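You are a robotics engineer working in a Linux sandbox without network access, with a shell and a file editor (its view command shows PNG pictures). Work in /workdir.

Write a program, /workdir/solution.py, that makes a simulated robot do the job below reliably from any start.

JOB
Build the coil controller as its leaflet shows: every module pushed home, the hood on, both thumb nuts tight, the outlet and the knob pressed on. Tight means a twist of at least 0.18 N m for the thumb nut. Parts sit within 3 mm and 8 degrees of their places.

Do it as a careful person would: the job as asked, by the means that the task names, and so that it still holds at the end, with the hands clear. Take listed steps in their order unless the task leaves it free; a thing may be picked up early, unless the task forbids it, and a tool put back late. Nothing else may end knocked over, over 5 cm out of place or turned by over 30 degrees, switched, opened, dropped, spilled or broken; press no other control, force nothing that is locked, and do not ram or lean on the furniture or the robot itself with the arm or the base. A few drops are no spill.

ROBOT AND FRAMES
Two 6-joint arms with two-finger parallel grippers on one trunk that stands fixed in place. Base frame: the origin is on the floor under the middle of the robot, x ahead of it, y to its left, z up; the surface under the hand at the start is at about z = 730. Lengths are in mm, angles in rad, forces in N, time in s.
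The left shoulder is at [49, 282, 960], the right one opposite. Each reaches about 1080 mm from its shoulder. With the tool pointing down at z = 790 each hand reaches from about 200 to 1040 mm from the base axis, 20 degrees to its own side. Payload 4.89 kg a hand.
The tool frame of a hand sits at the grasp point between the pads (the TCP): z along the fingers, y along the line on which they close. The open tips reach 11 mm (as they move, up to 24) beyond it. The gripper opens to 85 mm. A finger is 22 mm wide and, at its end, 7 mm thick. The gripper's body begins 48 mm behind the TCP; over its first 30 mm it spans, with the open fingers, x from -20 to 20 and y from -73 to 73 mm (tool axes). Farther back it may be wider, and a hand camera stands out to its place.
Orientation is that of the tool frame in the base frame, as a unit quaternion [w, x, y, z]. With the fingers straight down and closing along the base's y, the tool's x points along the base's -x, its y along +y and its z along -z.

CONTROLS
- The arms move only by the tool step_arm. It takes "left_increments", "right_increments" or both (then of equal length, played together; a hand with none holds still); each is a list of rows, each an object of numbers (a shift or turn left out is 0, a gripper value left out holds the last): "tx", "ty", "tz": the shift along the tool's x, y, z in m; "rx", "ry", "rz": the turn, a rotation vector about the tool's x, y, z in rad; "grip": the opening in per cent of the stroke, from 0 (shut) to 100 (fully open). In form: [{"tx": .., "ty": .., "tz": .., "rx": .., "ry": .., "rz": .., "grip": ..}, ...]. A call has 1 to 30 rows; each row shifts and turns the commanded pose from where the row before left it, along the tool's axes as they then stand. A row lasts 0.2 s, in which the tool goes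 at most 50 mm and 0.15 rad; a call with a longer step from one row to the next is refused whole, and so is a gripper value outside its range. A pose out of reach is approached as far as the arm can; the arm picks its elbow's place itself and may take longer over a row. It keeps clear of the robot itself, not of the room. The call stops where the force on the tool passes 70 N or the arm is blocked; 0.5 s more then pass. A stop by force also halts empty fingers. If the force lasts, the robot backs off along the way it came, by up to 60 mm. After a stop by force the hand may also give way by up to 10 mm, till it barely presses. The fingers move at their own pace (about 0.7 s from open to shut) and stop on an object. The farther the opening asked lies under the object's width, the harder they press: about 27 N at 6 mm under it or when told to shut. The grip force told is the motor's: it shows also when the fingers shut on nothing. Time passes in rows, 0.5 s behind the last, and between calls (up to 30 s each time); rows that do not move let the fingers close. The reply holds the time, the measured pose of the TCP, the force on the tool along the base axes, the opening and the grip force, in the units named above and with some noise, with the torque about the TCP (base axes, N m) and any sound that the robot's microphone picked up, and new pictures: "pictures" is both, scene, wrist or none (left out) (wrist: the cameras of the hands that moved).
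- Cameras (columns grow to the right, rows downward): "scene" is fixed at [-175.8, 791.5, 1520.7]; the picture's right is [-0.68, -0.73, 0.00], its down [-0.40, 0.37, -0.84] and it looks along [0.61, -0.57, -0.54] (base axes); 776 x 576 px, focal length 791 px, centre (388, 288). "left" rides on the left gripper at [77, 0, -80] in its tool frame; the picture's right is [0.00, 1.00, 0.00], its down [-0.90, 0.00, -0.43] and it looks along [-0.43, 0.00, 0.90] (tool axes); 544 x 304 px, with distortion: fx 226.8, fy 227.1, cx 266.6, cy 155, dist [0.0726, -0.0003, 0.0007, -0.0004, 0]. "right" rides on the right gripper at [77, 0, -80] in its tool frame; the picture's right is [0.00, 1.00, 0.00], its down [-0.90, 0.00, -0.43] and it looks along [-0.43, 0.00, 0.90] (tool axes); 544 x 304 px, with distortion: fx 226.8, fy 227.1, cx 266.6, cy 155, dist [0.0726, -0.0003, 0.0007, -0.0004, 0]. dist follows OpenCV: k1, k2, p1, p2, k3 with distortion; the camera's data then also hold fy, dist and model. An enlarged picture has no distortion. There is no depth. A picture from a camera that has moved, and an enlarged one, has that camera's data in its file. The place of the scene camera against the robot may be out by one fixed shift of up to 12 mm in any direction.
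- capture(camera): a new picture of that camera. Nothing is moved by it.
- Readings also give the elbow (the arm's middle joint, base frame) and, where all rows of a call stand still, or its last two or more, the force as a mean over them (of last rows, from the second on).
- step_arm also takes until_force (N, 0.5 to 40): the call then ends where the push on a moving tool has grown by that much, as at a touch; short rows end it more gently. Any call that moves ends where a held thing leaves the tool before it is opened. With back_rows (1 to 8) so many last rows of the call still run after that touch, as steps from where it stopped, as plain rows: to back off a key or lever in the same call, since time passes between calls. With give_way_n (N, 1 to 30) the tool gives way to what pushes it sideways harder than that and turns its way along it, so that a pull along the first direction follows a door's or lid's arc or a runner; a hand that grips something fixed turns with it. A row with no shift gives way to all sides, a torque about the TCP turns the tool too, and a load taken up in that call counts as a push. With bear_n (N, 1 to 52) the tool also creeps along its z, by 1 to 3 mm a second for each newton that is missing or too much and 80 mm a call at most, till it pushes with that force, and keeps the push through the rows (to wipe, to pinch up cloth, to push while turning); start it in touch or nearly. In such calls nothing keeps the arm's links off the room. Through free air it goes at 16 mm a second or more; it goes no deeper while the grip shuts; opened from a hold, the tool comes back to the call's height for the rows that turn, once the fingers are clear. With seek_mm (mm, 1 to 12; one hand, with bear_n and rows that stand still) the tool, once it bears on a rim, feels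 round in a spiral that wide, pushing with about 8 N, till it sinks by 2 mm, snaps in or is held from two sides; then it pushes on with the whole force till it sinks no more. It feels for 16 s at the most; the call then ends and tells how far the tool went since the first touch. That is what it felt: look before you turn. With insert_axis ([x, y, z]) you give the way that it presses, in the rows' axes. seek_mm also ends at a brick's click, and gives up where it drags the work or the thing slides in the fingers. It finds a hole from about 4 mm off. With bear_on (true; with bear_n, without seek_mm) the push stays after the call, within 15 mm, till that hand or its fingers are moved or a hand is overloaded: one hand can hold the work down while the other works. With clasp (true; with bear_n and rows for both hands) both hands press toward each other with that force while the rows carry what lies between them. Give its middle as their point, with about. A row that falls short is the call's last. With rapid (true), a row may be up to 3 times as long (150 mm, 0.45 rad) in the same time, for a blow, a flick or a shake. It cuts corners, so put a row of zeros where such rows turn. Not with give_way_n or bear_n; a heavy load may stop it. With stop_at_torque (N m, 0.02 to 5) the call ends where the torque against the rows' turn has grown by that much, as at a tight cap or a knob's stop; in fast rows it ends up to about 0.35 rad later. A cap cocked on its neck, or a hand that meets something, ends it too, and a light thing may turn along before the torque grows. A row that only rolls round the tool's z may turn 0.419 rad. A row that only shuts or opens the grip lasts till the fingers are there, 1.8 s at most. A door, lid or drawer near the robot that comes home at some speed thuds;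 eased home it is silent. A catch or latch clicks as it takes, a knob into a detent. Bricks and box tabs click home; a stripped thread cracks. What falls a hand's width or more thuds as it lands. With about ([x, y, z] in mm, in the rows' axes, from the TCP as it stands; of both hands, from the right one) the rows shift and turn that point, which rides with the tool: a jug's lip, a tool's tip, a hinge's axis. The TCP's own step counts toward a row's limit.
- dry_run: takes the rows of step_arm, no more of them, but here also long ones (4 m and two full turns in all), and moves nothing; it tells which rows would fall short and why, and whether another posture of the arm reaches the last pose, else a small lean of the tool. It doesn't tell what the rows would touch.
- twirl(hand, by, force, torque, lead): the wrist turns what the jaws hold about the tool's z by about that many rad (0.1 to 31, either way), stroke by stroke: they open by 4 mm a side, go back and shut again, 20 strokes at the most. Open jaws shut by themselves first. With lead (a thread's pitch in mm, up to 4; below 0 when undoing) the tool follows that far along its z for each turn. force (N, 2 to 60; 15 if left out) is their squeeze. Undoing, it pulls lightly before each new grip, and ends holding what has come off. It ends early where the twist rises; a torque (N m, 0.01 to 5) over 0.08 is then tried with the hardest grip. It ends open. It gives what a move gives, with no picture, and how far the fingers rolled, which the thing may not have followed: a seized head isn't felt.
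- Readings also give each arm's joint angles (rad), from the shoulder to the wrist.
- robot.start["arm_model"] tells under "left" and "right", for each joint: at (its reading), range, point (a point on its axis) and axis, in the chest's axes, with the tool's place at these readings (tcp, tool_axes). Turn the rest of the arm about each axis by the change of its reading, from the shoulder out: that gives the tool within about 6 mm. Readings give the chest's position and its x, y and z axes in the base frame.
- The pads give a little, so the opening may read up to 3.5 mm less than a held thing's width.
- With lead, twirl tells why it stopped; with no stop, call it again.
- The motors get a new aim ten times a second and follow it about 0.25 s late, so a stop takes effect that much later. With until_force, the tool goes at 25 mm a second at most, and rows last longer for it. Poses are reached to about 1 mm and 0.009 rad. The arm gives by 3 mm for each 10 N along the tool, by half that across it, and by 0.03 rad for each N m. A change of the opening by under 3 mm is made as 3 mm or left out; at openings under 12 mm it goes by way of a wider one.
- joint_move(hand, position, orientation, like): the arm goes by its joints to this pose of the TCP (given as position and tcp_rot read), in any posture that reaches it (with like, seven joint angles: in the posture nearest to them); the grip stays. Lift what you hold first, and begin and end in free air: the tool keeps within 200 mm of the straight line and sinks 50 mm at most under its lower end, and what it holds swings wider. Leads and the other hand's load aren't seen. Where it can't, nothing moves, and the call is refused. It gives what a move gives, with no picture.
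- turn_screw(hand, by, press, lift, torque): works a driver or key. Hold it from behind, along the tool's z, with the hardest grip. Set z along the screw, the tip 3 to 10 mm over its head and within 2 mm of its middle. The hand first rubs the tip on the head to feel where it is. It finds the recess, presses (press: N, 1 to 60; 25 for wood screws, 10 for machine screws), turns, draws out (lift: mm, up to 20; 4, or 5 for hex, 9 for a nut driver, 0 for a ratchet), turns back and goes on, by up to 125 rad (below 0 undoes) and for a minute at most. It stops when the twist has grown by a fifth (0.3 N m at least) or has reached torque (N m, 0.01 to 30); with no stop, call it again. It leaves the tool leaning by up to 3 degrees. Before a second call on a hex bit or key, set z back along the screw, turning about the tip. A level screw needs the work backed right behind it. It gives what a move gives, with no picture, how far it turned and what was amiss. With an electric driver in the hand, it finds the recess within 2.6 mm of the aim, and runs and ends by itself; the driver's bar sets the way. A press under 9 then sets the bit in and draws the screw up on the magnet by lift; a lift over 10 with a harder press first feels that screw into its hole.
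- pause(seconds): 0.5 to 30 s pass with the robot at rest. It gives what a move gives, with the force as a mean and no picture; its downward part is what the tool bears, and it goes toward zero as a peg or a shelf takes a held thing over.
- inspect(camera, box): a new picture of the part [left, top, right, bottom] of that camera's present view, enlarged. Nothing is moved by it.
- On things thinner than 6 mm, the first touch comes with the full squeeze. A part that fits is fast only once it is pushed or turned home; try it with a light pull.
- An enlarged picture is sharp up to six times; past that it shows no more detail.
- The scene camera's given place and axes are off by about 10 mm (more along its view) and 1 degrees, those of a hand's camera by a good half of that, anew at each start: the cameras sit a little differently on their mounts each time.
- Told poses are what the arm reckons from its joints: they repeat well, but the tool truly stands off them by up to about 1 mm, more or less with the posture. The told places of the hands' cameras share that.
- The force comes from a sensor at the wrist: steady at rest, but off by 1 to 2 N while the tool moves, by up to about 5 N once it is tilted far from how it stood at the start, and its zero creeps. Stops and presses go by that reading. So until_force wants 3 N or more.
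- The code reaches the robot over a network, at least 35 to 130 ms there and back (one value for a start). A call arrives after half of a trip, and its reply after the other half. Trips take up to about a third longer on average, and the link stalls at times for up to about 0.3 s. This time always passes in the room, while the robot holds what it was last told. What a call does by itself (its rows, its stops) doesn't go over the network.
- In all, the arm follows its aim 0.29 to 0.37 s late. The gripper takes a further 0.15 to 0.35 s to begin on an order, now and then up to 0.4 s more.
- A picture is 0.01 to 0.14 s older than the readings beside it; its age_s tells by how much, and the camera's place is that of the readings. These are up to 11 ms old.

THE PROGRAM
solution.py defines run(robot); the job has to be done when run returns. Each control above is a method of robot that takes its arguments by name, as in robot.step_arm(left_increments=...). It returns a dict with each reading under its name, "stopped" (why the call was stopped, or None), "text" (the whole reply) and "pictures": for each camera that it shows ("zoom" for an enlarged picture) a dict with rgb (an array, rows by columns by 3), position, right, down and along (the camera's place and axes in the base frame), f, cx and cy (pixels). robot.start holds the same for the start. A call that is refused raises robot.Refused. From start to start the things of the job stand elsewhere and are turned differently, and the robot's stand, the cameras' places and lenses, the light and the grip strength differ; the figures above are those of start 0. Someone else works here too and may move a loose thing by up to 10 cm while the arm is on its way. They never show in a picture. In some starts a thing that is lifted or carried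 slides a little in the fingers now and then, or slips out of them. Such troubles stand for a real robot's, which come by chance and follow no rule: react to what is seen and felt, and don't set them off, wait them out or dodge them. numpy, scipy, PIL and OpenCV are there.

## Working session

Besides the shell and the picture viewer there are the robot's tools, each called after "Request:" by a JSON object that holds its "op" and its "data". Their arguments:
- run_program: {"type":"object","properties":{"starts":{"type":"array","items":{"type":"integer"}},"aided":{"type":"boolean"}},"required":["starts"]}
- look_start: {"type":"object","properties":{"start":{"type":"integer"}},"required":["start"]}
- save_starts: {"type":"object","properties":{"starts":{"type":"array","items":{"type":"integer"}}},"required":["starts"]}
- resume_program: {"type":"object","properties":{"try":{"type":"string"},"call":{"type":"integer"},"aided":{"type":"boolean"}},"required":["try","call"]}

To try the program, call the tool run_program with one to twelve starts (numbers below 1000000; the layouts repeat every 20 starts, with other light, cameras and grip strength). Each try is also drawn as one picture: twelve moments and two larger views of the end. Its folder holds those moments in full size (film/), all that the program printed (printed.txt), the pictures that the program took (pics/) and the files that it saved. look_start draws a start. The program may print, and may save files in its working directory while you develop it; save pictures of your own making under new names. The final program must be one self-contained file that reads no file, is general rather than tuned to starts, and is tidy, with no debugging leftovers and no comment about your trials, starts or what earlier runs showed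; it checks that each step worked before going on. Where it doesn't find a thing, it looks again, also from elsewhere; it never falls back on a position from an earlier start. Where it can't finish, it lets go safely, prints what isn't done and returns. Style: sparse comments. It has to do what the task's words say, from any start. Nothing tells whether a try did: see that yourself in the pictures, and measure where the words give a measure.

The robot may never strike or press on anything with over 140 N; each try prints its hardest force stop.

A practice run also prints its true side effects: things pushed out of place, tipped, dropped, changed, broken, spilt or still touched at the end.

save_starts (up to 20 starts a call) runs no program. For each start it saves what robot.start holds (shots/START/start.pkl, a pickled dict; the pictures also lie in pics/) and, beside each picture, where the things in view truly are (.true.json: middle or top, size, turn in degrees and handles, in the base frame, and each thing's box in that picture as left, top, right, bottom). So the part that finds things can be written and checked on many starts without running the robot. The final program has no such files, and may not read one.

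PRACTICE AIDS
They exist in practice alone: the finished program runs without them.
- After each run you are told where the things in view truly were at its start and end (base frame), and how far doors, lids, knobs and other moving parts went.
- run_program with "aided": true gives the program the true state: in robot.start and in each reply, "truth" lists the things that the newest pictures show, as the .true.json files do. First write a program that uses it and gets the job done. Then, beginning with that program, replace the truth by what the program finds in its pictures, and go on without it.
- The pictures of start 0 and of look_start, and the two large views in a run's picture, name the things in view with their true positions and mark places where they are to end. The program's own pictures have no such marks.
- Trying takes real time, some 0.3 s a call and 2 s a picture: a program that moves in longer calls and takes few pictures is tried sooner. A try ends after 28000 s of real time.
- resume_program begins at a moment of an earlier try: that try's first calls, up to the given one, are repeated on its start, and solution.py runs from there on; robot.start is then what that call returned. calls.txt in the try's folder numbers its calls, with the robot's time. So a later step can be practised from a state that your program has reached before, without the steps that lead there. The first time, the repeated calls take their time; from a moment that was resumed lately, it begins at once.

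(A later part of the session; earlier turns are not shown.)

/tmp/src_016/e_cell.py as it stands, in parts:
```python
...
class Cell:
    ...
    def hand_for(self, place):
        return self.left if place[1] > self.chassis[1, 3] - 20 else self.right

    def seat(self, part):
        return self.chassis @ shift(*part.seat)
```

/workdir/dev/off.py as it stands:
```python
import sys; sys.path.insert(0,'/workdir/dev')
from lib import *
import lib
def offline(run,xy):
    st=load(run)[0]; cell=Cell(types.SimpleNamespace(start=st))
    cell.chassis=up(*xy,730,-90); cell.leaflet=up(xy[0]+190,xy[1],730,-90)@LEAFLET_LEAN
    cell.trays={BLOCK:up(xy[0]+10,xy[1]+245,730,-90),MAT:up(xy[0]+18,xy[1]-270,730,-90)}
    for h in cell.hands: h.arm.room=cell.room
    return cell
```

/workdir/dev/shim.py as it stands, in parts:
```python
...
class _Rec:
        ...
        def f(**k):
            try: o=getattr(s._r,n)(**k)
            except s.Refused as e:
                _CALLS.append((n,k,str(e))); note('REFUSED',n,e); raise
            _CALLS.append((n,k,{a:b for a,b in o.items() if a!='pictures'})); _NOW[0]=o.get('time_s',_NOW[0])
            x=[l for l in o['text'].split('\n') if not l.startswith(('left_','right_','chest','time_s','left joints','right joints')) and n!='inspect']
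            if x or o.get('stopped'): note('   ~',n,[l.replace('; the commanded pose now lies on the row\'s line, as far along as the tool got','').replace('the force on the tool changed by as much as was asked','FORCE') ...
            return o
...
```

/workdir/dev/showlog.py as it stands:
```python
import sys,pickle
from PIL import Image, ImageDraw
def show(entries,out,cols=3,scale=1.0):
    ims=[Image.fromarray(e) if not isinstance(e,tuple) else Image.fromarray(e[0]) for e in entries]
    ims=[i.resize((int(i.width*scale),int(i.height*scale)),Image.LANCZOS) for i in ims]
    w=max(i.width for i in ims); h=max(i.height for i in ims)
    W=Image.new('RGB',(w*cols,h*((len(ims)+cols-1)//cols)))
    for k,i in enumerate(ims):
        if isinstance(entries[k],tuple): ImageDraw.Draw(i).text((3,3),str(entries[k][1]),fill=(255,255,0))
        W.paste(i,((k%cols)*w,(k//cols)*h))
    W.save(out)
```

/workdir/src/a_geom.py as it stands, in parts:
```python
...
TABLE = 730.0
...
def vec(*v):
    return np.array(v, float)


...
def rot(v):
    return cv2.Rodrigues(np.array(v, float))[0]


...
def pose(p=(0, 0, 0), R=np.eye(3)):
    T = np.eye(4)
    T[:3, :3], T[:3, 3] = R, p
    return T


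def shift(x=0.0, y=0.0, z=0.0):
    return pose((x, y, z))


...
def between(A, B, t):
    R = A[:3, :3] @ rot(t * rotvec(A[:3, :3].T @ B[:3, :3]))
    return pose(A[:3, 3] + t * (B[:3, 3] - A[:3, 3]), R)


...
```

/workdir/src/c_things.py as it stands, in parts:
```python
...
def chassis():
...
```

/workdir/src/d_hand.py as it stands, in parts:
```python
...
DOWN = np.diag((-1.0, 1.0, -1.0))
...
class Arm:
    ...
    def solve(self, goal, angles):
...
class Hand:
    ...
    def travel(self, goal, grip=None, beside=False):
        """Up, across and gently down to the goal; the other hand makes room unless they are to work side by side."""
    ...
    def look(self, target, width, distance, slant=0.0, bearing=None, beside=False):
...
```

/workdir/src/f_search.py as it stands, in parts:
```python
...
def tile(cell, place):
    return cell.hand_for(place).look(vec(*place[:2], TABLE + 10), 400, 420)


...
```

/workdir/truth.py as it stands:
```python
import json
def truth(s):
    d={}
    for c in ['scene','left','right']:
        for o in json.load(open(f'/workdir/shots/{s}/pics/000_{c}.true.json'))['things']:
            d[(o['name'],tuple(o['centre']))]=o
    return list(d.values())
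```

View /workdir/runs/017_start52/film.png

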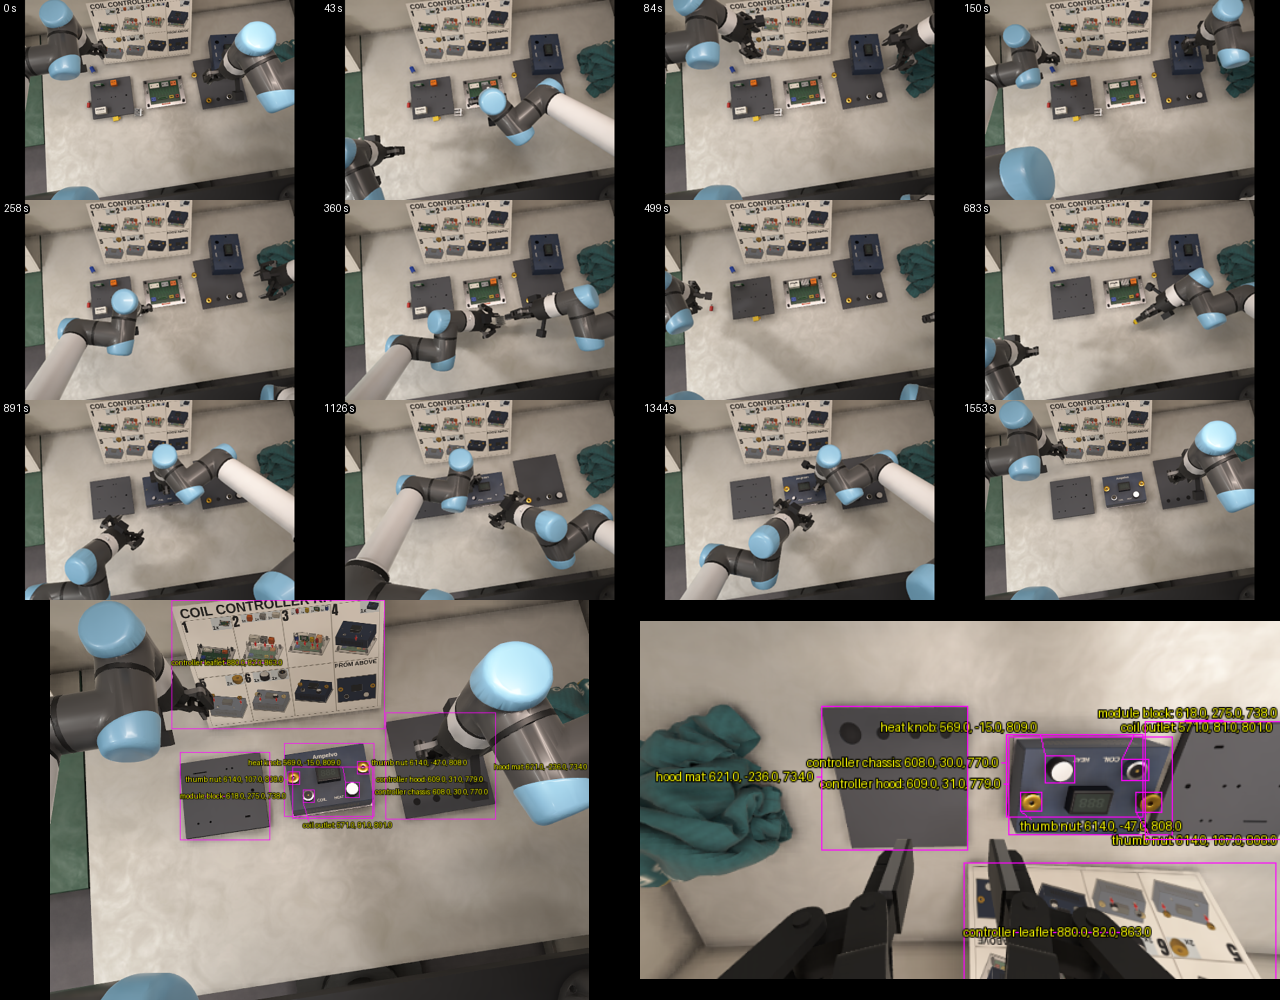

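```bash
cd /workdir && cat > /tmp/fake.py <<'E'
import sys; sys.path.insert(0,'/workdir/dev')
from off import *
import lib
def play(self,way,step=45.,grip=None,still=0,**o):
    for T in way:
        for t in (0.5,1):
            P=between(self.T,T,t)
            a=self.arm.solve(P,self.angles[self.arm.used])
            if a is None: raise RuntimeError('no ik')
            self.angles[self.arm.used]=a
        self.T=T
    if grip is not None: self.gap=grip
    return True
Hand.play=play; Hand.shoot=lambda s,t,w:None
for xy in [(558,-120),(558,180),(608,-170),(708,-120),(708,180),(758,30),(758,-120),(758,180),(658,230)]:
    cell=offline('016_start46',xy); bad=[]; t0=time.time()
    def tr(name,f):
        try: f()
        except Failed as e: bad.append(f'{name}: {e}')
    for h in cell.hands: tr('ov',lambda:h.look(vec(640,h.side*170,TABLE),2000,500))
    for h in cell.hands:
        place,side=cell.chassis[:3,3]+20*Z,h.side*np.pi/2
        for d,s,b in ((250, 0, -side), (250, 0.7, np.pi), (290, 0.35, side), (250, 0.2, np.pi)): tr('cal',lambda:h.look(place,260,d,s,b))
    m=cell.chassis[:3,3]
    for h in cell.hands: tr('ov2',lambda:h.look(m+h.side*250*Y,2000,500))
    for T in cell.trays.values(): tr('tray',lambda:cell.hand_for(T[:3,3]).look(T[:3,3],520,400))
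    for h in cell.hands:
        for x,y in ((-90, 110), (-90, 240), (-90, 370), (120, 370), (120, 240), (120, 110)): tr(f'tile{x,h.side*y}',lambda:tile(cell,m+(x,h.side*y,0)))
    for h in cell.hands:
        for x,y in ((-150,180),(150,200),(150,380),(-100,400),(100,-0+120)):
            p=m+(x,h.side*y,10); tr(f'ex{x,h.side*y}',lambda:h.look(p,140,250)); tr(f'ex2{x,h.side*y}',lambda:h.look(p,140,205,0.5,np.pi))
    for h in cell.hands:
        for k in (0,2,3,6,8,9):
            part=cell.parts[k]; S=cell.seat(part)
            g=S@shift(z=70)@pose(R=rot((np.pi if h.side<0 else 0)*Z)@DOWN)
            tr(f'seat{k}{h.name}',lambda:h.travel(g,30)); tr(f'watch{k}{h.name}',lambda:h.other.look(S[:3,3]+20*Z,140,320,1.05,2.4*h.other.side,True))
    for h in cell.hands: tr('retire',h.retire)
    print(xy,round(time.time()-t0),bad,flush=True)
E
timeout 570 python3 /tmp/fake.py
```

```text
(558, -120) 3 []
(558, 180) 5 ['ov2: the right hand finds no way', 'seat0left: the right hand finds no way', 'seat2left: the right hand finds no way', 'seat3left: the right hand finds no way', 'seat6left: the right hand finds no way', 'seat8left: the right hand finds no way', 'seat9left: the right hand finds no way', 'retire: the right hand finds no way']
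(608, -170) 3 []
(708, -120) 3 []
(708, 180) 6 ['ov2: the right hand finds no way', 'seat0left: the right hand finds no way', 'seat2left: the right hand finds no way', 'seat3left: the right hand finds no way', 'seat6left: the right hand finds no way', 'seat8left: the right hand finds no way', 'seat9left: the right hand finds no way', 'seat2right: the right hand finds no way', 'seat8right: the right hand finds no way', 'retire: the right hand finds no way']
(758, 30) 3 []
(758, -120) 4 ['seat0left: the left hand finds no way', 'seat9left: the left hand finds no way']
(758, 180) 7 ['cal: the right camera cannot get there', 'ov2: the right hand finds no way', 'seat0left: the right hand finds no way', 'seat2left: the right hand finds no way', 'seat3left: the right hand finds no way', 'seat6left: the right hand finds no way', 'seat8left: the right hand finds no way', 'seat9left: the right hand finds no way', 'seat0right: the right hand finds no way', 'seat2right: the right hand finds no way', 'seat6right: the right hand finds no way', 'seat8right: the right hand finds no way', 'retire: the right hand finds no way']
(658, 230) 5 ['ov2: the right hand finds no way', 'seat0left: the right hand finds no way', 'seat2left: the right hand finds no way', 'seat3left: the right hand finds no way', 'seat6left: the right hand finds no way', 'seat8left: the right hand finds no way', 'seat9left: the right hand finds no way', 'seat2right: the right hand finds no way', 'seat8right: the right hand finds no way', 'retire: the right hand finds no way']
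```

```bash
cd /workdir && ls && wc -l src/*.py && cat src/d_hand.py
```

```text
__pycache__
build.py
dev
log.txt
pics
runs
shots
solution.py
src
start0
truth.py
  234 src/a_geom.py
  281 src/b_vision.py
  154 src/c_things.py
  156 src/c_zfind.py
  244 src/d_hand.py
   80 src/e_cell.py
  213 src/f_search.py
  174 src/g_grasps.py
  301 src/h_job.py
 1837 total
# ---------------------------------------------------------------- arms and hands

DOWN = np.diag((-1.0, 1.0, -1.0))
TRAVEL = TABLE + 112
OPEN = 85.0


class Failed(Exception):
    """A step did not work."""


class Lost(Failed):
    """Trying again would not help."""


def attitude(R):
    """The tool's lean from straight down, as a rotation vector, and its turn about the vertical."""
    axis = np.cross(-Z, R[:, 2])
    lean = axis * angle(-Z, R[:, 2]) / max(norm(axis), 1e-9)
    return lean, heading((rot(-lean) @ R @ DOWN)[:, 0])


def sweep(A, B, laps=0):
    """Poses from A to B, a row apart, that lean evenly and roll the short way round or by laps more."""
    (lean, roll), (lean2, roll2) = attitude(A[:3, :3]), attitude(B[:3, :3])
    by, way = wrap(roll2 - roll) + 2 * np.pi * laps, B[:3, 3] - A[:3, 3]
    n = int(max(1, np.ceil(norm(way) / 40), np.ceil(np.hypot(by, norm(lean2 - lean)) / 0.12)))
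    return [pose(A[:3, 3] + t * way, rot(lean + t * (lean2 - lean)) @ rot((roll + t * by) * Z) @ DOWN)
            for t in np.arange(1, n + 1) / n]


class Arm:
    """Tool poses from joint angles and back."""

    def __init__(self, model, chest, angles, tool):
        self.used = [k for k, (low, high) in enumerate(model['range']) if high > low]
        self.at, self.points, self.axes, self.range = (np.array(model[key])[self.used]
                                                       for key in ('at', 'point', 'axis', 'range'))
        self.chest, self.tool, self.room = chest, np.eye(4), None
        self.rest = np.array(angles)[self.used]
        self.tool = inv(self.forward(self.rest)[0]) @ tool

    def forward(self, angles):
        """The tool's pose, its Jacobian and the places of the joints."""
        T, points, axes = self.chest, [], []
        for q, point, axis in zip(angles - self.at, self.points, self.axes):
            points.append(apply(T, point))
            axes.append(T[:3, :3] @ axis)
            R = rot(q * axis)
            T = T @ pose(point - R @ point, R)
        T = T @ self.tool
        return T, np.c_[np.cross(axes, T[:3, 3] - points) / 300, axes].T, np.array(points)

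    def solve(self, goal, angles):
        for _ in range(25):
            T, J, _ = self.forward(angles)
            miss = np.r_[(goal[:3, 3] - T[:3, 3]) / 300, rotvec(goal[:3, :3] @ T[:3, :3].T)]
            if norm(miss) < 0.002:
                return angles
            step = np.linalg.solve(J.T @ J + 1e-4 * np.eye(6), J.T @ miss)
            angles = angles + step * min(1, 0.5 / norm(step))
        return None

    def allows(self, angles, margin):
        return (angles is not None and (angles > self.range[:, 0] + margin).all() and angles[2] > 4 * margin
                and (angles < self.range[:, 1] - margin).all() and np.sin(angles[4]) > 4 * margin
                and (self.room is None or self.room(self.forward(angles)[2][2:]) > 66 + 200 * margin))

    def reaches(self, goal):
        angles = self.rest.copy()
        for sign in (1, -1):
            angles[5] = self.rest[5] + sign * attitude(goal[:3, :3])[1]
            if self.forward(angles)[0][:3, 0] @ rot(attitude(goal[:3, :3])[1] * Z) @ -X > 0.99:
                break
        angles = self.solve(goal, angles)
        return angles is not None and self.allows(np.r_[angles[:5], wrap(angles[5])], 0.09)

    def follows(self, way, angles):
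        for T in way:
            angles = self.solve(T, angles)
            if not self.allows(angles, 0.02):
                return False
        return True


class Hand:
    def __init__(self, cell, name, side):
        start = cell.robot.start
        self.cell, self.name, self.side = cell, name, side
        self.mount, self.bias, self.other = MOUNT, np.zeros(3), None
        self.load, self.held, self.width = None, None, 0.0
        self.lens, self.balance = start['pictures'][name], np.ones(3, np.float32)
        self.read(start)
        chest = pose(start['chest position'], np.array(start['chest axes']).T)
        self.arm = Arm(start['arm_model'][name], chest, self.angles, self.T)
        self.home, self.first = pose((380, side * 400, TABLE + 260), DOWN), self.T

    def read(self, reply):
        def reading(key):
            return np.array(reply[f'{self.name}_{key}'], float)
        if f'{self.name}_position' in reply:
            R = Rotation.from_quat(np.roll(reading('tcp_rot'), -1)).as_matrix()
            self.T = pose(reading('position') + self.bias, R)
            self.angles, self.gap = reading('joint angles'), float(reading('finger_gap'))

    def play(self, way, step=45.0, grip=None, still=0, **options):
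        """Runs the tool through these poses, and tells whether nothing stopped it."""
        rows, A = [], self.T
        for B in way:
            d = twist(inv(A) @ B)
            n = int(max(1, np.ceil(norm(d[:3]) / step), np.ceil(norm(d[3:]) / 0.145)))
            for k in range(n):
                d = twist(inv(between(A, B, k / n)) @ between(A, B, (k + 1) / n)) / (1000, 1000, 1000, 1, 1, 1)
                rows.append(dict(zip(('tx', 'ty', 'tz', 'rx', 'ry', 'rz'), map(float, d))))
            A = B
        rows += [{'tx': 0.0} for _ in range(still)]
        if grip is not None:
            rows[0]['grip'] = float(np.clip(grip / OPEN * 100, 0, 100))
        for k in range(0, len(rows), 30):
            if self.cell.call('step_arm', **{f'{self.name}_increments': rows[k:k + 30]}, **options)['stopped']:
                return False
        return True

    def miss(self, goal):
        d = twist(inv(self.T) @ goal)
        return max(norm(d[:3]), 70 * norm(d[3:]))

    def settle(self, goal, within=0.5):
        for _ in range(3):
            if self.miss(goal) > within:
                self.play([goal], step=10, still=2)

    def feel(self, goal, force=6.0, step=5.0):
        """Goes slowly toward the goal, and tells whether it got there without a touch."""
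        return self.play([goal], step=step, until_force=force)

    def grip(self, gap):
        self.play([], grip=gap, still=3)

    def take(self, part, T, grasp):
        """Shuts on the part, which is at T."""
        self.grip(0)
        if not grasp.least < self.gap < grasp.width + 3:
            self.let_go(grasp.opening)
            raise Failed(f'the {self.name} hand missed the {part.kind.name}')
        self.load, self.held, self.width = part, inv(self.T) @ T, self.gap

    def let_go(self, opening=None):
        self.load = None
        self.grip(opening or self.gap + 8)
        self.play([self.T @ shift(z=-45)], step=15)

    @property
    def solid(self):
        return gripper(round(self.gap))

    def points(self, which):
        """The corners or the surface of the hand and its load, in the tool's axes."""
        points = getattr(self.solid, which)
        return np.r_[points, apply(self.held, getattr(self.load.kind.shape, which))] if self.load else points

    def clearance(self, T, cloud):
        """The least distance between the room and this hand with its load."""
        room = self.cell.clearance(self.solid, T, cloud)
        return min(room, self.cell.clearance(self.load.kind.shape, T @ self.held, cloud)) if self.load else room

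    def obstacles(self, beside):
        cloud = self.cell.cloud()
        return np.r_[cloud, apply(self.other.T, self.other.points('surface')[::3])] if beside else cloud

    def raised(self, T):
        return shift(z=max(0.0, TRAVEL - apply(T, self.points('corners'))[:, 2].min())) @ T

    def route(self, goal, beside):
        cloud = self.obstacles(beside)
        A, B = self.raised(self.T), self.raised(goal)
        least = min(12.0, self.clearance(A, cloud) - 1, self.clearance(B, cloud) - 1)
        for back, out, up in ((0, 0, 0), (0, 0, 50), (90, 0, 0), (0, 110, 0), (90, 110, 60), (200, 0, 60)):
            aside = shift(-back, self.side * out, up)
            corners = [A, aside @ A, aside @ B, B]
            for laps in (0, 1, -1):
                way = [T for k in range(3) for T in sweep(corners[k], corners[k + 1], laps * (k == 1))
                       if k == 1 or back or out or up]
                if self.arm.follows(way + [goal], self.angles[self.arm.used]):
                    if all(self.clearance(T, cloud) > least for T in way):
                        return [A] + way
        raise Failed(f'the {self.name} hand finds no way')

    def travel(self, goal, grip=None, beside=False):
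        """Up, across and gently down to the goal; the other hand makes room unless they are to work side by side."""
        if not beside and self.other.is_near([self.T, goal]):
            self.other.park()
        if self.miss(goal) > 30:
            way = self.route(goal, beside)
            if not ((self.miss(way[0]) < 3 or self.play(way[:1], step=25)) and self.play(way[1:], grip=grip, still=1)):
                raise Failed(f'the {self.name} hand was stopped on its way')
            if self.miss(way[-1]) > 12:
                raise Failed(f'the {self.name} hand fell short')
        elif grip is not None and abs(grip - self.gap) > 3:
            self.grip(grip)
        if self.miss(goal) > 3 and not self.feel(goal, 10, 10):
            self.play([shift(z=20) @ self.T], step=10)
            raise Failed(f'the {self.name} hand met something')

    def is_near(self, way):
        mine = apply(self.T, ((0, 0, 0), (0, 0, -240)))
        theirs = np.concatenate([apply(T, ((0, 0, 0), (0, 0, -240))) for T in way])
        return self.side * mine[:, 1].mean() < (self.side * theirs[:, 1]).max() + 290

    def park(self):
        if self.miss(self.home) > 30:
            self.travel(self.home, beside=True)

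    def retire(self):
        self.travel(self.first)

    def shoot(self, target, width):
        """An enlarged picture around the target, so many millimetres wide."""
        q = apply(inv(self.T @ self.mount), target)
        size = vec(*self.lens['rgb'].shape[1::-1])
        u = q[:2] / max(q[2], 1.0)
        u = u * (1 + self.lens['dist'][0] * min(u @ u, 2)) * self.lens['f'] + (self.lens['cx'], self.lens['cy'])
        half = size / 2 * np.clip(width / max(q[2], 1.0) * self.lens['f'] / size[0], 1 / 6, 1)
        u = np.clip(u, half, size - half)
        box = [int(round(v)) for v in (*(u - half), *(u + half))]
        pic = self.cell.call('inspect', camera=self.name, box=box)['pictures']['zoom']
        tool = pose(self.T[:3, 3] - self.bias, frame(pic['along'], pic['down']) @ MOUNT[:3, :3].T)
        return View(pic['rgb'], pic['f'], vec(pic['cx'], pic['cy']), tool, self, self.gap)

    def stand(self, target, distance, slant, bearing):
        """The tool's pose from which the camera looks at the target, so far from straight down and from that side."""
        out = rot(bearing * Z) @ X
        along = -np.sin(slant) * out - np.cos(slant) * Z
        return pose(target - distance * along, frame(along, np.sin(slant) * Z - np.cos(slant) * out)) @ inv(MOUNT)

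    def look(self, target, width, distance, slant=0.0, bearing=None, beside=False):
        bearing = -self.side * np.pi / 2 if bearing is None else bearing
        cloud = self.obstacles(beside)
        for more, by in itertools.product((0, 50, 110), (0, 0.5, -0.5, 1.1, -1.1, np.pi, 1.6, -1.6)):
            T = self.stand(target, distance + more, slant, bearing + by)
            if self.arm.reaches(T) and self.clearance(T, cloud) > 20:
                self.travel(T, None if self.load else OPEN, beside)
                return self.shoot(target, width)
        raise Failed(f'the {self.name} camera cannot get there')
```

```bash
cd /workdir && cat src/e_cell.py src/f_search.py
```

```text
# ---------------------------------------------------------------- the work place

# The bench stands in a corner: how far from the chassis the arms may go, behind it, to its right and to its left.
BEHIND, RIGHT, LEFT = 380, 720, 820


class Part:
    """A loose part: T is its pose while that is known, place is where to look for it first."""

    def __init__(self, kind, seat, lead):
        self.kind, self.seat, self.lead = kind, seat, lead
        self.T, self.place, self.origin, self.pins, self.moves = None, None, None, None, 0
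        self.fast, self.fitted, self.tried = False, False, []


class Cell:
    """The robot and what is known of the things round it."""

    def __init__(self, robot):
        self.robot = robot
        self.left, self.right = self.hands = Hand(self, 'left', 1), Hand(self, 'right', -1)
        self.left.other, self.right.other = self.right, self.left
        self.parts = [Part(*step) for step in PLAN]
        self.assembly, self.chassis, self.leaflet, self.trays = chassis_close_up(), None, None, {}
        self.heard = ''

    def call(self, control, **arguments):
        try:
            reply = getattr(self.robot, control)(**arguments)
        except self.robot.Refused as error:
            raise Failed(f'{control} was refused: {error}')
        self.heard += reply['text']
        for hand in self.hands:
            hand.read(reply)
        slipped = 'left the' in (reply.get('stopped') or '')
        for hand in self.hands:
            if hand.load and hand.gap < (hand.width - 2 if slipped else hand.width / 2):
                part, hand.load = hand.load, None
                part.place = part.kind.centre(hand.T @ hand.held)
                raise Failed(f'the {part.kind.name} slipped out of the {hand.name} hand')
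        return reply

    def solids(self, without=None):
        found = [] if self.chassis is None else [(self.assembly, self.chassis)]
        found += [(part.kind.shape, part.T) for part in self.parts if part.T is not None and part is not without]
        return found + list(self.trays.items())

    def near(self, place, without=None):
        """The things that may hide a part of something at this place."""
        return [(shape, T) for shape, T in self.solids(without) if shape.distance(apply(inv(T), place[None]))[0] < 70]

    def cloud(self, without=None):
        return np.concatenate([np.zeros((0, 3))] + [apply(T, shape.surface) for shape, T in self.solids(without)])

    def ground(self, place, without):
        """The point under this place on which a thing would rest."""
        cloud = self.cloud(without)
        return vec(*place[:2], max([TABLE, *cloud[np.linalg.norm((cloud - place)[:, :2], axis=1) < 4, 2]]))

    def room(self, points):
        """How far inside the bounds of the work place these points are."""
        x, y = (points - self.chassis[:3, 3])[:, :2].T
        return min(BEHIND - x.max(), y.min() + RIGHT, LEFT - y.max())

    def clearance(self, shape, T, cloud, table=TABLE):
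        """The least distance of a shape from the table, the walls, the leaflet and these points."""
        corners = apply(T, shape.corners)
        least = corners[:, 2].min() - table
        if self.chassis is not None:
            least = min(least, self.room(corners))
        if self.leaflet is not None:
            least = min(least, LEAFLET.distance(apply(inv(self.leaflet), corners)).min())
        near = cloud[((cloud > corners.min(0) - 25) & (cloud < corners.max(0) + 25)).all(1)]
        return min(least, shape.distance(apply(inv(T), near)).min()) if len(near) else least

    def hand_for(self, place):
        return self.left if place[1] > self.chassis[1, 3] - 20 else self.right

    def seat(self, part):
        return self.chassis @ shift(*part.seat)
# ---------------------------------------------------------------- looking for things

def overview(hand, place):
    view = hand.look(place, 2000, 500)
    pixels = view.smooth.reshape(-1, 3)
    light = pixels.mean(1)
    low, high = np.percentile(light, (50, 95))
    table = (light > low) & (light < high)
    hand.balance = (1 / np.median(pixels[table] / light[table, None], 0)).astype(np.float32)
    return view


def spot(shape, views):
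    """Rough poses of the chassis in views from high above, the likeliest first."""
    found = []
    for view in views:
        start = shift(*view.at_height(view.size / 2, TABLE))
        rough = best([x for a in circle(0.07) for x in snaps(shape, start @ turn(a * Z), view, 2000, 1)], 12)
        found += best([x for _, T in rough for x in snaps(shape, T, view, 16, 1)])
    return [T for _, T in best(found, 2)]


def calibrate(hand, T):
    """Looks at the chassis from all round to learn how the camera sits; gives the chassis, if it is one."""
    place, side = T[:3, 3] + 20 * Z, hand.side * np.pi / 2
    views = [hand.look(place, 260, distance, slant, bearing)
             for distance, slant, bearing in ((250, 0, -side), (250, 0.7, np.pi), (290, 0.35, side), (250, 0.2, np.pi))]
    T = solve_mount(CHASSIS, T, views)
    note('calibrated', hand.name, T, support(CHASSIS, T, views))  #dbg
    if support(CHASSIS, T, views) > 0.7:
        return T
    hand.mount = MOUNT
    return None


def get_bearings(cell):
    """Finds the chassis and the leaflet, and brings both hands to agree on where the chassis is."""
    for x, y in ((640, 170), (640, 60), (540, 260), (720, 120)):
        views = [overview(hand, vec(x, hand.side * y, TABLE)) for hand in cell.hands]
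        for T in spot(CHASSIS, views):
            cell.leaflet = find_leaflet(views, T[:3, 3])[1]
            first = calibrate(cell.left, T)
            second = None if first is None else calibrate(cell.right, first)
            if second is not None and norm((first - second)[:3, 3]) < 8:
                cell.chassis = pose((*(first + second)[:2, 3] / 2, TABLE), rot(heading((first + second)[:, 0]) * Z))
                for hand, seen in zip(cell.hands, (first, second)):
                    hand.bias, hand.arm.room = (cell.chassis - seen)[:3, 3], cell.room
                    hand.T = shift(*hand.bias) @ hand.T
                cell.leaflet = find_leaflet(views, cell.chassis[:3, 3])[1]
                return
    raise Failed('the chassis is not to be seen')


def anchor(cell, views, part, others):
    """Measures the chassis anew and shifts each view to agree with it at the part's seat; tells whether it is there."""
    T = fit(cell.assembly, cell.chassis, views, (4, 2.5, 1.5, 1), (4, 4, 0.01, 1e-4, 1e-4, 0.015), others=others)
    local = cell.assembly.around(part.seat, 200 if part.kind is HOOD else 36)
    poses = [fit(local, T, [view], (1.5, 1, 0.6, 0.4), (0.7, 0.7, 0.7, 1e-4, 1e-4, 1e-4), others) for view in views]
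    scores = [support(local, P, [view], others) for P, view in zip(poses, views)]
    note('anchor', twist(inv(cell.chassis) @ T), [(P - T)[:3, 3] for P in poses], np.array(scores), support(cell.assembly, T, views, others, slack=0.8))  #dbg
    if max(scores) < 0.3 or support(cell.assembly, T, views, others, slack=0.8) < 0.33:
        return False
    cell.chassis = T
    for view, P, score in zip(views, poses, scores):
        if score > 0.3:
            view.tool = shift(*(T - P)[:3, 3]) @ view.tool
    return True


def find_chassis(cell, hand):
    """Looks for the chassis again after it has been moved."""
    for dx, dy in ((0, 0), (-60, 70), (-60, -70)):
        view = hand.look(cell.chassis[:3, 3] + (dx, dy, 0), 520, 440)
        found = [x for a in circle(0.05) for x in snaps(cell.assembly, cell.chassis @ turn(a * Z), view, 200, 2)]
        T = fit(cell.assembly, best(found)[0][1], [view], (6, 4, 2.5, 1.5, 1), (9, 9, 0.01, 1e-4, 1e-4, 0.1))
        note('chassis again', T, support(cell.assembly, T, [view]))  #dbg
        if support(cell.assembly, T, [view]) > 0.45:
            cell.chassis = T
            return
    raise Failed('the chassis is not to be seen')


def tile(cell, place):
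    return cell.hand_for(place).look(vec(*place[:2], TABLE + 10), 400, 420)


def sightings(cell, part, views, everywhere):
    """Places that look like this part, the likeliest first."""
    kind, found = part.kind, []
    known = [(LEAFLET, cell.leaflet)] + [(p.kind.shape, p.T) for p in cell.parts if p.T is not None]
    if everywhere:
        known += [(p.kind.shape, cell.seat(p)) for p in cell.parts if p.fitted and p.kind is not HOOD]
    else:
        known += [(cell.assembly, cell.chassis)]
    for view in views:
        view.cover(known)
        if kind.hue and kind is not HOOD:
            seeds = view.blobs(kind.hue, 25, TABLE + 20)[:4]
        else:
            rests = [P for P in kind.rests(1) if everywhere or P[2, 2] > -0.5]
            seeds = [kind.centre(T) for _, T in scan(kind.shape, rests, view, 1 if kind is HOOD else 2, 3)]
        for seed in seeds:
            place = cell.ground(view.at_height(view.project(seed), cell.ground(seed, part)[2] + kind.height / 2), part)
            others = cell.near(place, part)
            for _, T in guesses(kind, place, view, others, 18, 3):
                T = fit(kind.shape, T, [view], (2, 1.5, 1), (3, 3, 3, 0.1, 0.1, 0.1), others=others)
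                edges, colour = support(kind.shape, T, [view], others), likeness(kind, T, [view], others)
                if colour > 0.12 and edges > (0.2 if kind.hue else 0.45):
                    whole = view.shows(apply(T, kind.shape.corners)).mean()
                    found.append(((edges + colour) * likely(kind, T, others) * whole, kind.centre(T)))
        view.forget()
    places = []
    for _, place in best(found, 60):
        if all(norm((place - other)[:2]) > 20 for other in places):
            places.append(place)
    note('sightings', kind.name, [p.round() for p in places[:4]])  #dbg
    return places[:4]


def examine(cell, part, place):
    """Measures the part from close by, and tells whether it is there."""
    kind, hand = part.kind, cell.hand_for(place)
    width, distance = (330, 300) if kind is HOOD else (140, 250)
    place = cell.ground(place, part)
    others = cell.near(place, part)
    views = [hand.look(place + kind.height / 2 * Z, width, distance)]
    starts = guesses(kind, place, views[0], others, 24, 8)
    if starts[0][0] < (0.3 if max(likeness(kind, T, views, others) for _, T in starts) > 0.1 else 0.6):
        note('not there', kind.name, place, starts[0][0])  #dbg
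        return False
    views.append(hand.look(kind.centre(starts[0][1]), 0.87 * width, distance - 45, 0.5, np.pi))
    T = measure(kind, starts, views, others)
    keep(f'examine {kind.name}', views, kind.shape, T, others)  #dbg
    note('examine', kind.name, T, np.array([support(kind.shape, T, [v], others) for v in views]), likeness(kind, T, views, others), likely(kind, T, others))  #dbg
    known = [(p.kind, cell.seat(p) if p.fitted else p.T) for p in cell.parts if p is not part and p.kind is not HOOD]
    taken = any(P is not None and other.shape.distance(apply(inv(P), [kind.centre(T)]))[0] < 1 for other, P in known)
    if taken and kind is not HOOD or not is_there(kind, T, views, others):
        return False
    if kind.is_round and T[2, 2] > 0.95:
        # Hidden pins lie as they were set down, or else along the block's length.
        along = cell.trays.get(BLOCK, cell.chassis)[:3, 0] if part.pins is None else part.pins
        along = along * np.sign(along @ cell.chassis[:3, 0] + 1e-6)
        T = T @ turn(heading(T[:3, :3].T @ along) * Z)
    elif kind in (HEAT_SINK, CARD) and T[:3, 0] @ cell.chassis[:3, 0] < 0:
        T = T @ turn(np.pi * Z)
    part.T, part.place = T, kind.centre(T)
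    return True


def search(cell, part, views, everywhere):
    for place in sightings(cell, part, views, everywhere):
        try:
            if examine(cell, part, place):
                return True
        except Failed:
            note('examine failed', _tb.format_exc()[-200:])  #dbg
            continue
    return False


def find_tray(cell, shape, views):
    """Finds the block or the mat in views from high above, then measures it from nearer by."""
    known = [(cell.assembly, cell.chassis)] + [item for item in cell.trays.items() if item[0] is not shape]
    found = []
    for view in views:
        view.cover(known + [(LEAFLET, cell.leaflet)])
        found += [(score, T) for score, T in flat_guesses(shape, view)
                  if score > 0.4 and all(norm((T - P)[:2, 3]) > 150 for _, P in known)]
    for _, T in best(found, 2):
        view = cell.hand_for(T[:3, 3]).look(T[:3, 3], 520, 400)
        others = [item for item in cell.solids() if item[0] is not shape]
        T = fit(shape, T, [view], (4, 2.5, 1.5, 1), (9, 9, 0.1, 1e-3, 1e-3, 0.1), others=others)
        note('tray', _, support(shape, T, [view], others, slack=1), T)  #dbg
        if support(shape, T, [view], others, slack=1) > 0.45:
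            cell.trays[shape] = T
            return


def take_stock(cell):
    """Finds the block, the mat and every loose part that is in plain view."""
    middle = cell.chassis[:3, 3]
    overviews = [overview(hand, middle + hand.side * 250 * Y) for hand in cell.hands]
    for shape in (BLOCK, MAT):
        find_tray(cell, shape, overviews)
    tiles = {hand: [tile(cell, middle + (x, hand.side * y, 0))
                    for x, y in ((-90, 110), (-90, 240), (-90, 370), (120, 370), (120, 240), (120, 110))]
             for hand in cell.hands}
    for kind in (HOOD, RELAY, FUSE, CARD, CAPACITOR, PROBE, NUT, POWER, HEAT_SINK, KNOB, OUTLET):
        for part in cell.parts:
            if part.kind is kind:
                tray = cell.trays.get(BLOCK if part.seat[2] == SOCKET_TOP else MAT)
                part.place = middle if tray is None else tray[:3, 3]
                hands = cell.hands if tray is None else [cell.hand_for(part.place)]
                search(cell, part, overviews if kind is HOOD else [view for h in hands for view in tiles[h]], False)


def find(cell, part):
    """Looks where the part was last, then farther and farther afield."""
    for shape, T in list(cell.trays.items()):
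        if shape.distance(apply(inv(T), [part.place]))[0] < 70:
            find_tray(cell, shape, [overview(cell.hand_for(T[:3, 3]), T[:3, 3])])
    if examine(cell, part, part.place):
        return
    places = np.r_[[part.place], part.place + grid(np.arange(-480, 481, 240), np.arange(-845, 846, 130), [0])]
    places = places[(np.abs(places[:, 0] - 630) < 330) & (np.abs(places[:, 1] - cell.chassis[1, 3]) < 620)]
    for place in sorted(places, key=lambda p: norm((p - part.place) * (0.7, 1, 0))):
        try:
            view = overview(cell.hand_for(place), place) if part.kind is HOOD else tile(cell, place)
        except Failed:
            continue
        if search(cell, part, [view], True):
            return
    raise Lost(f'the {part.kind.name} is not to be seen')
```

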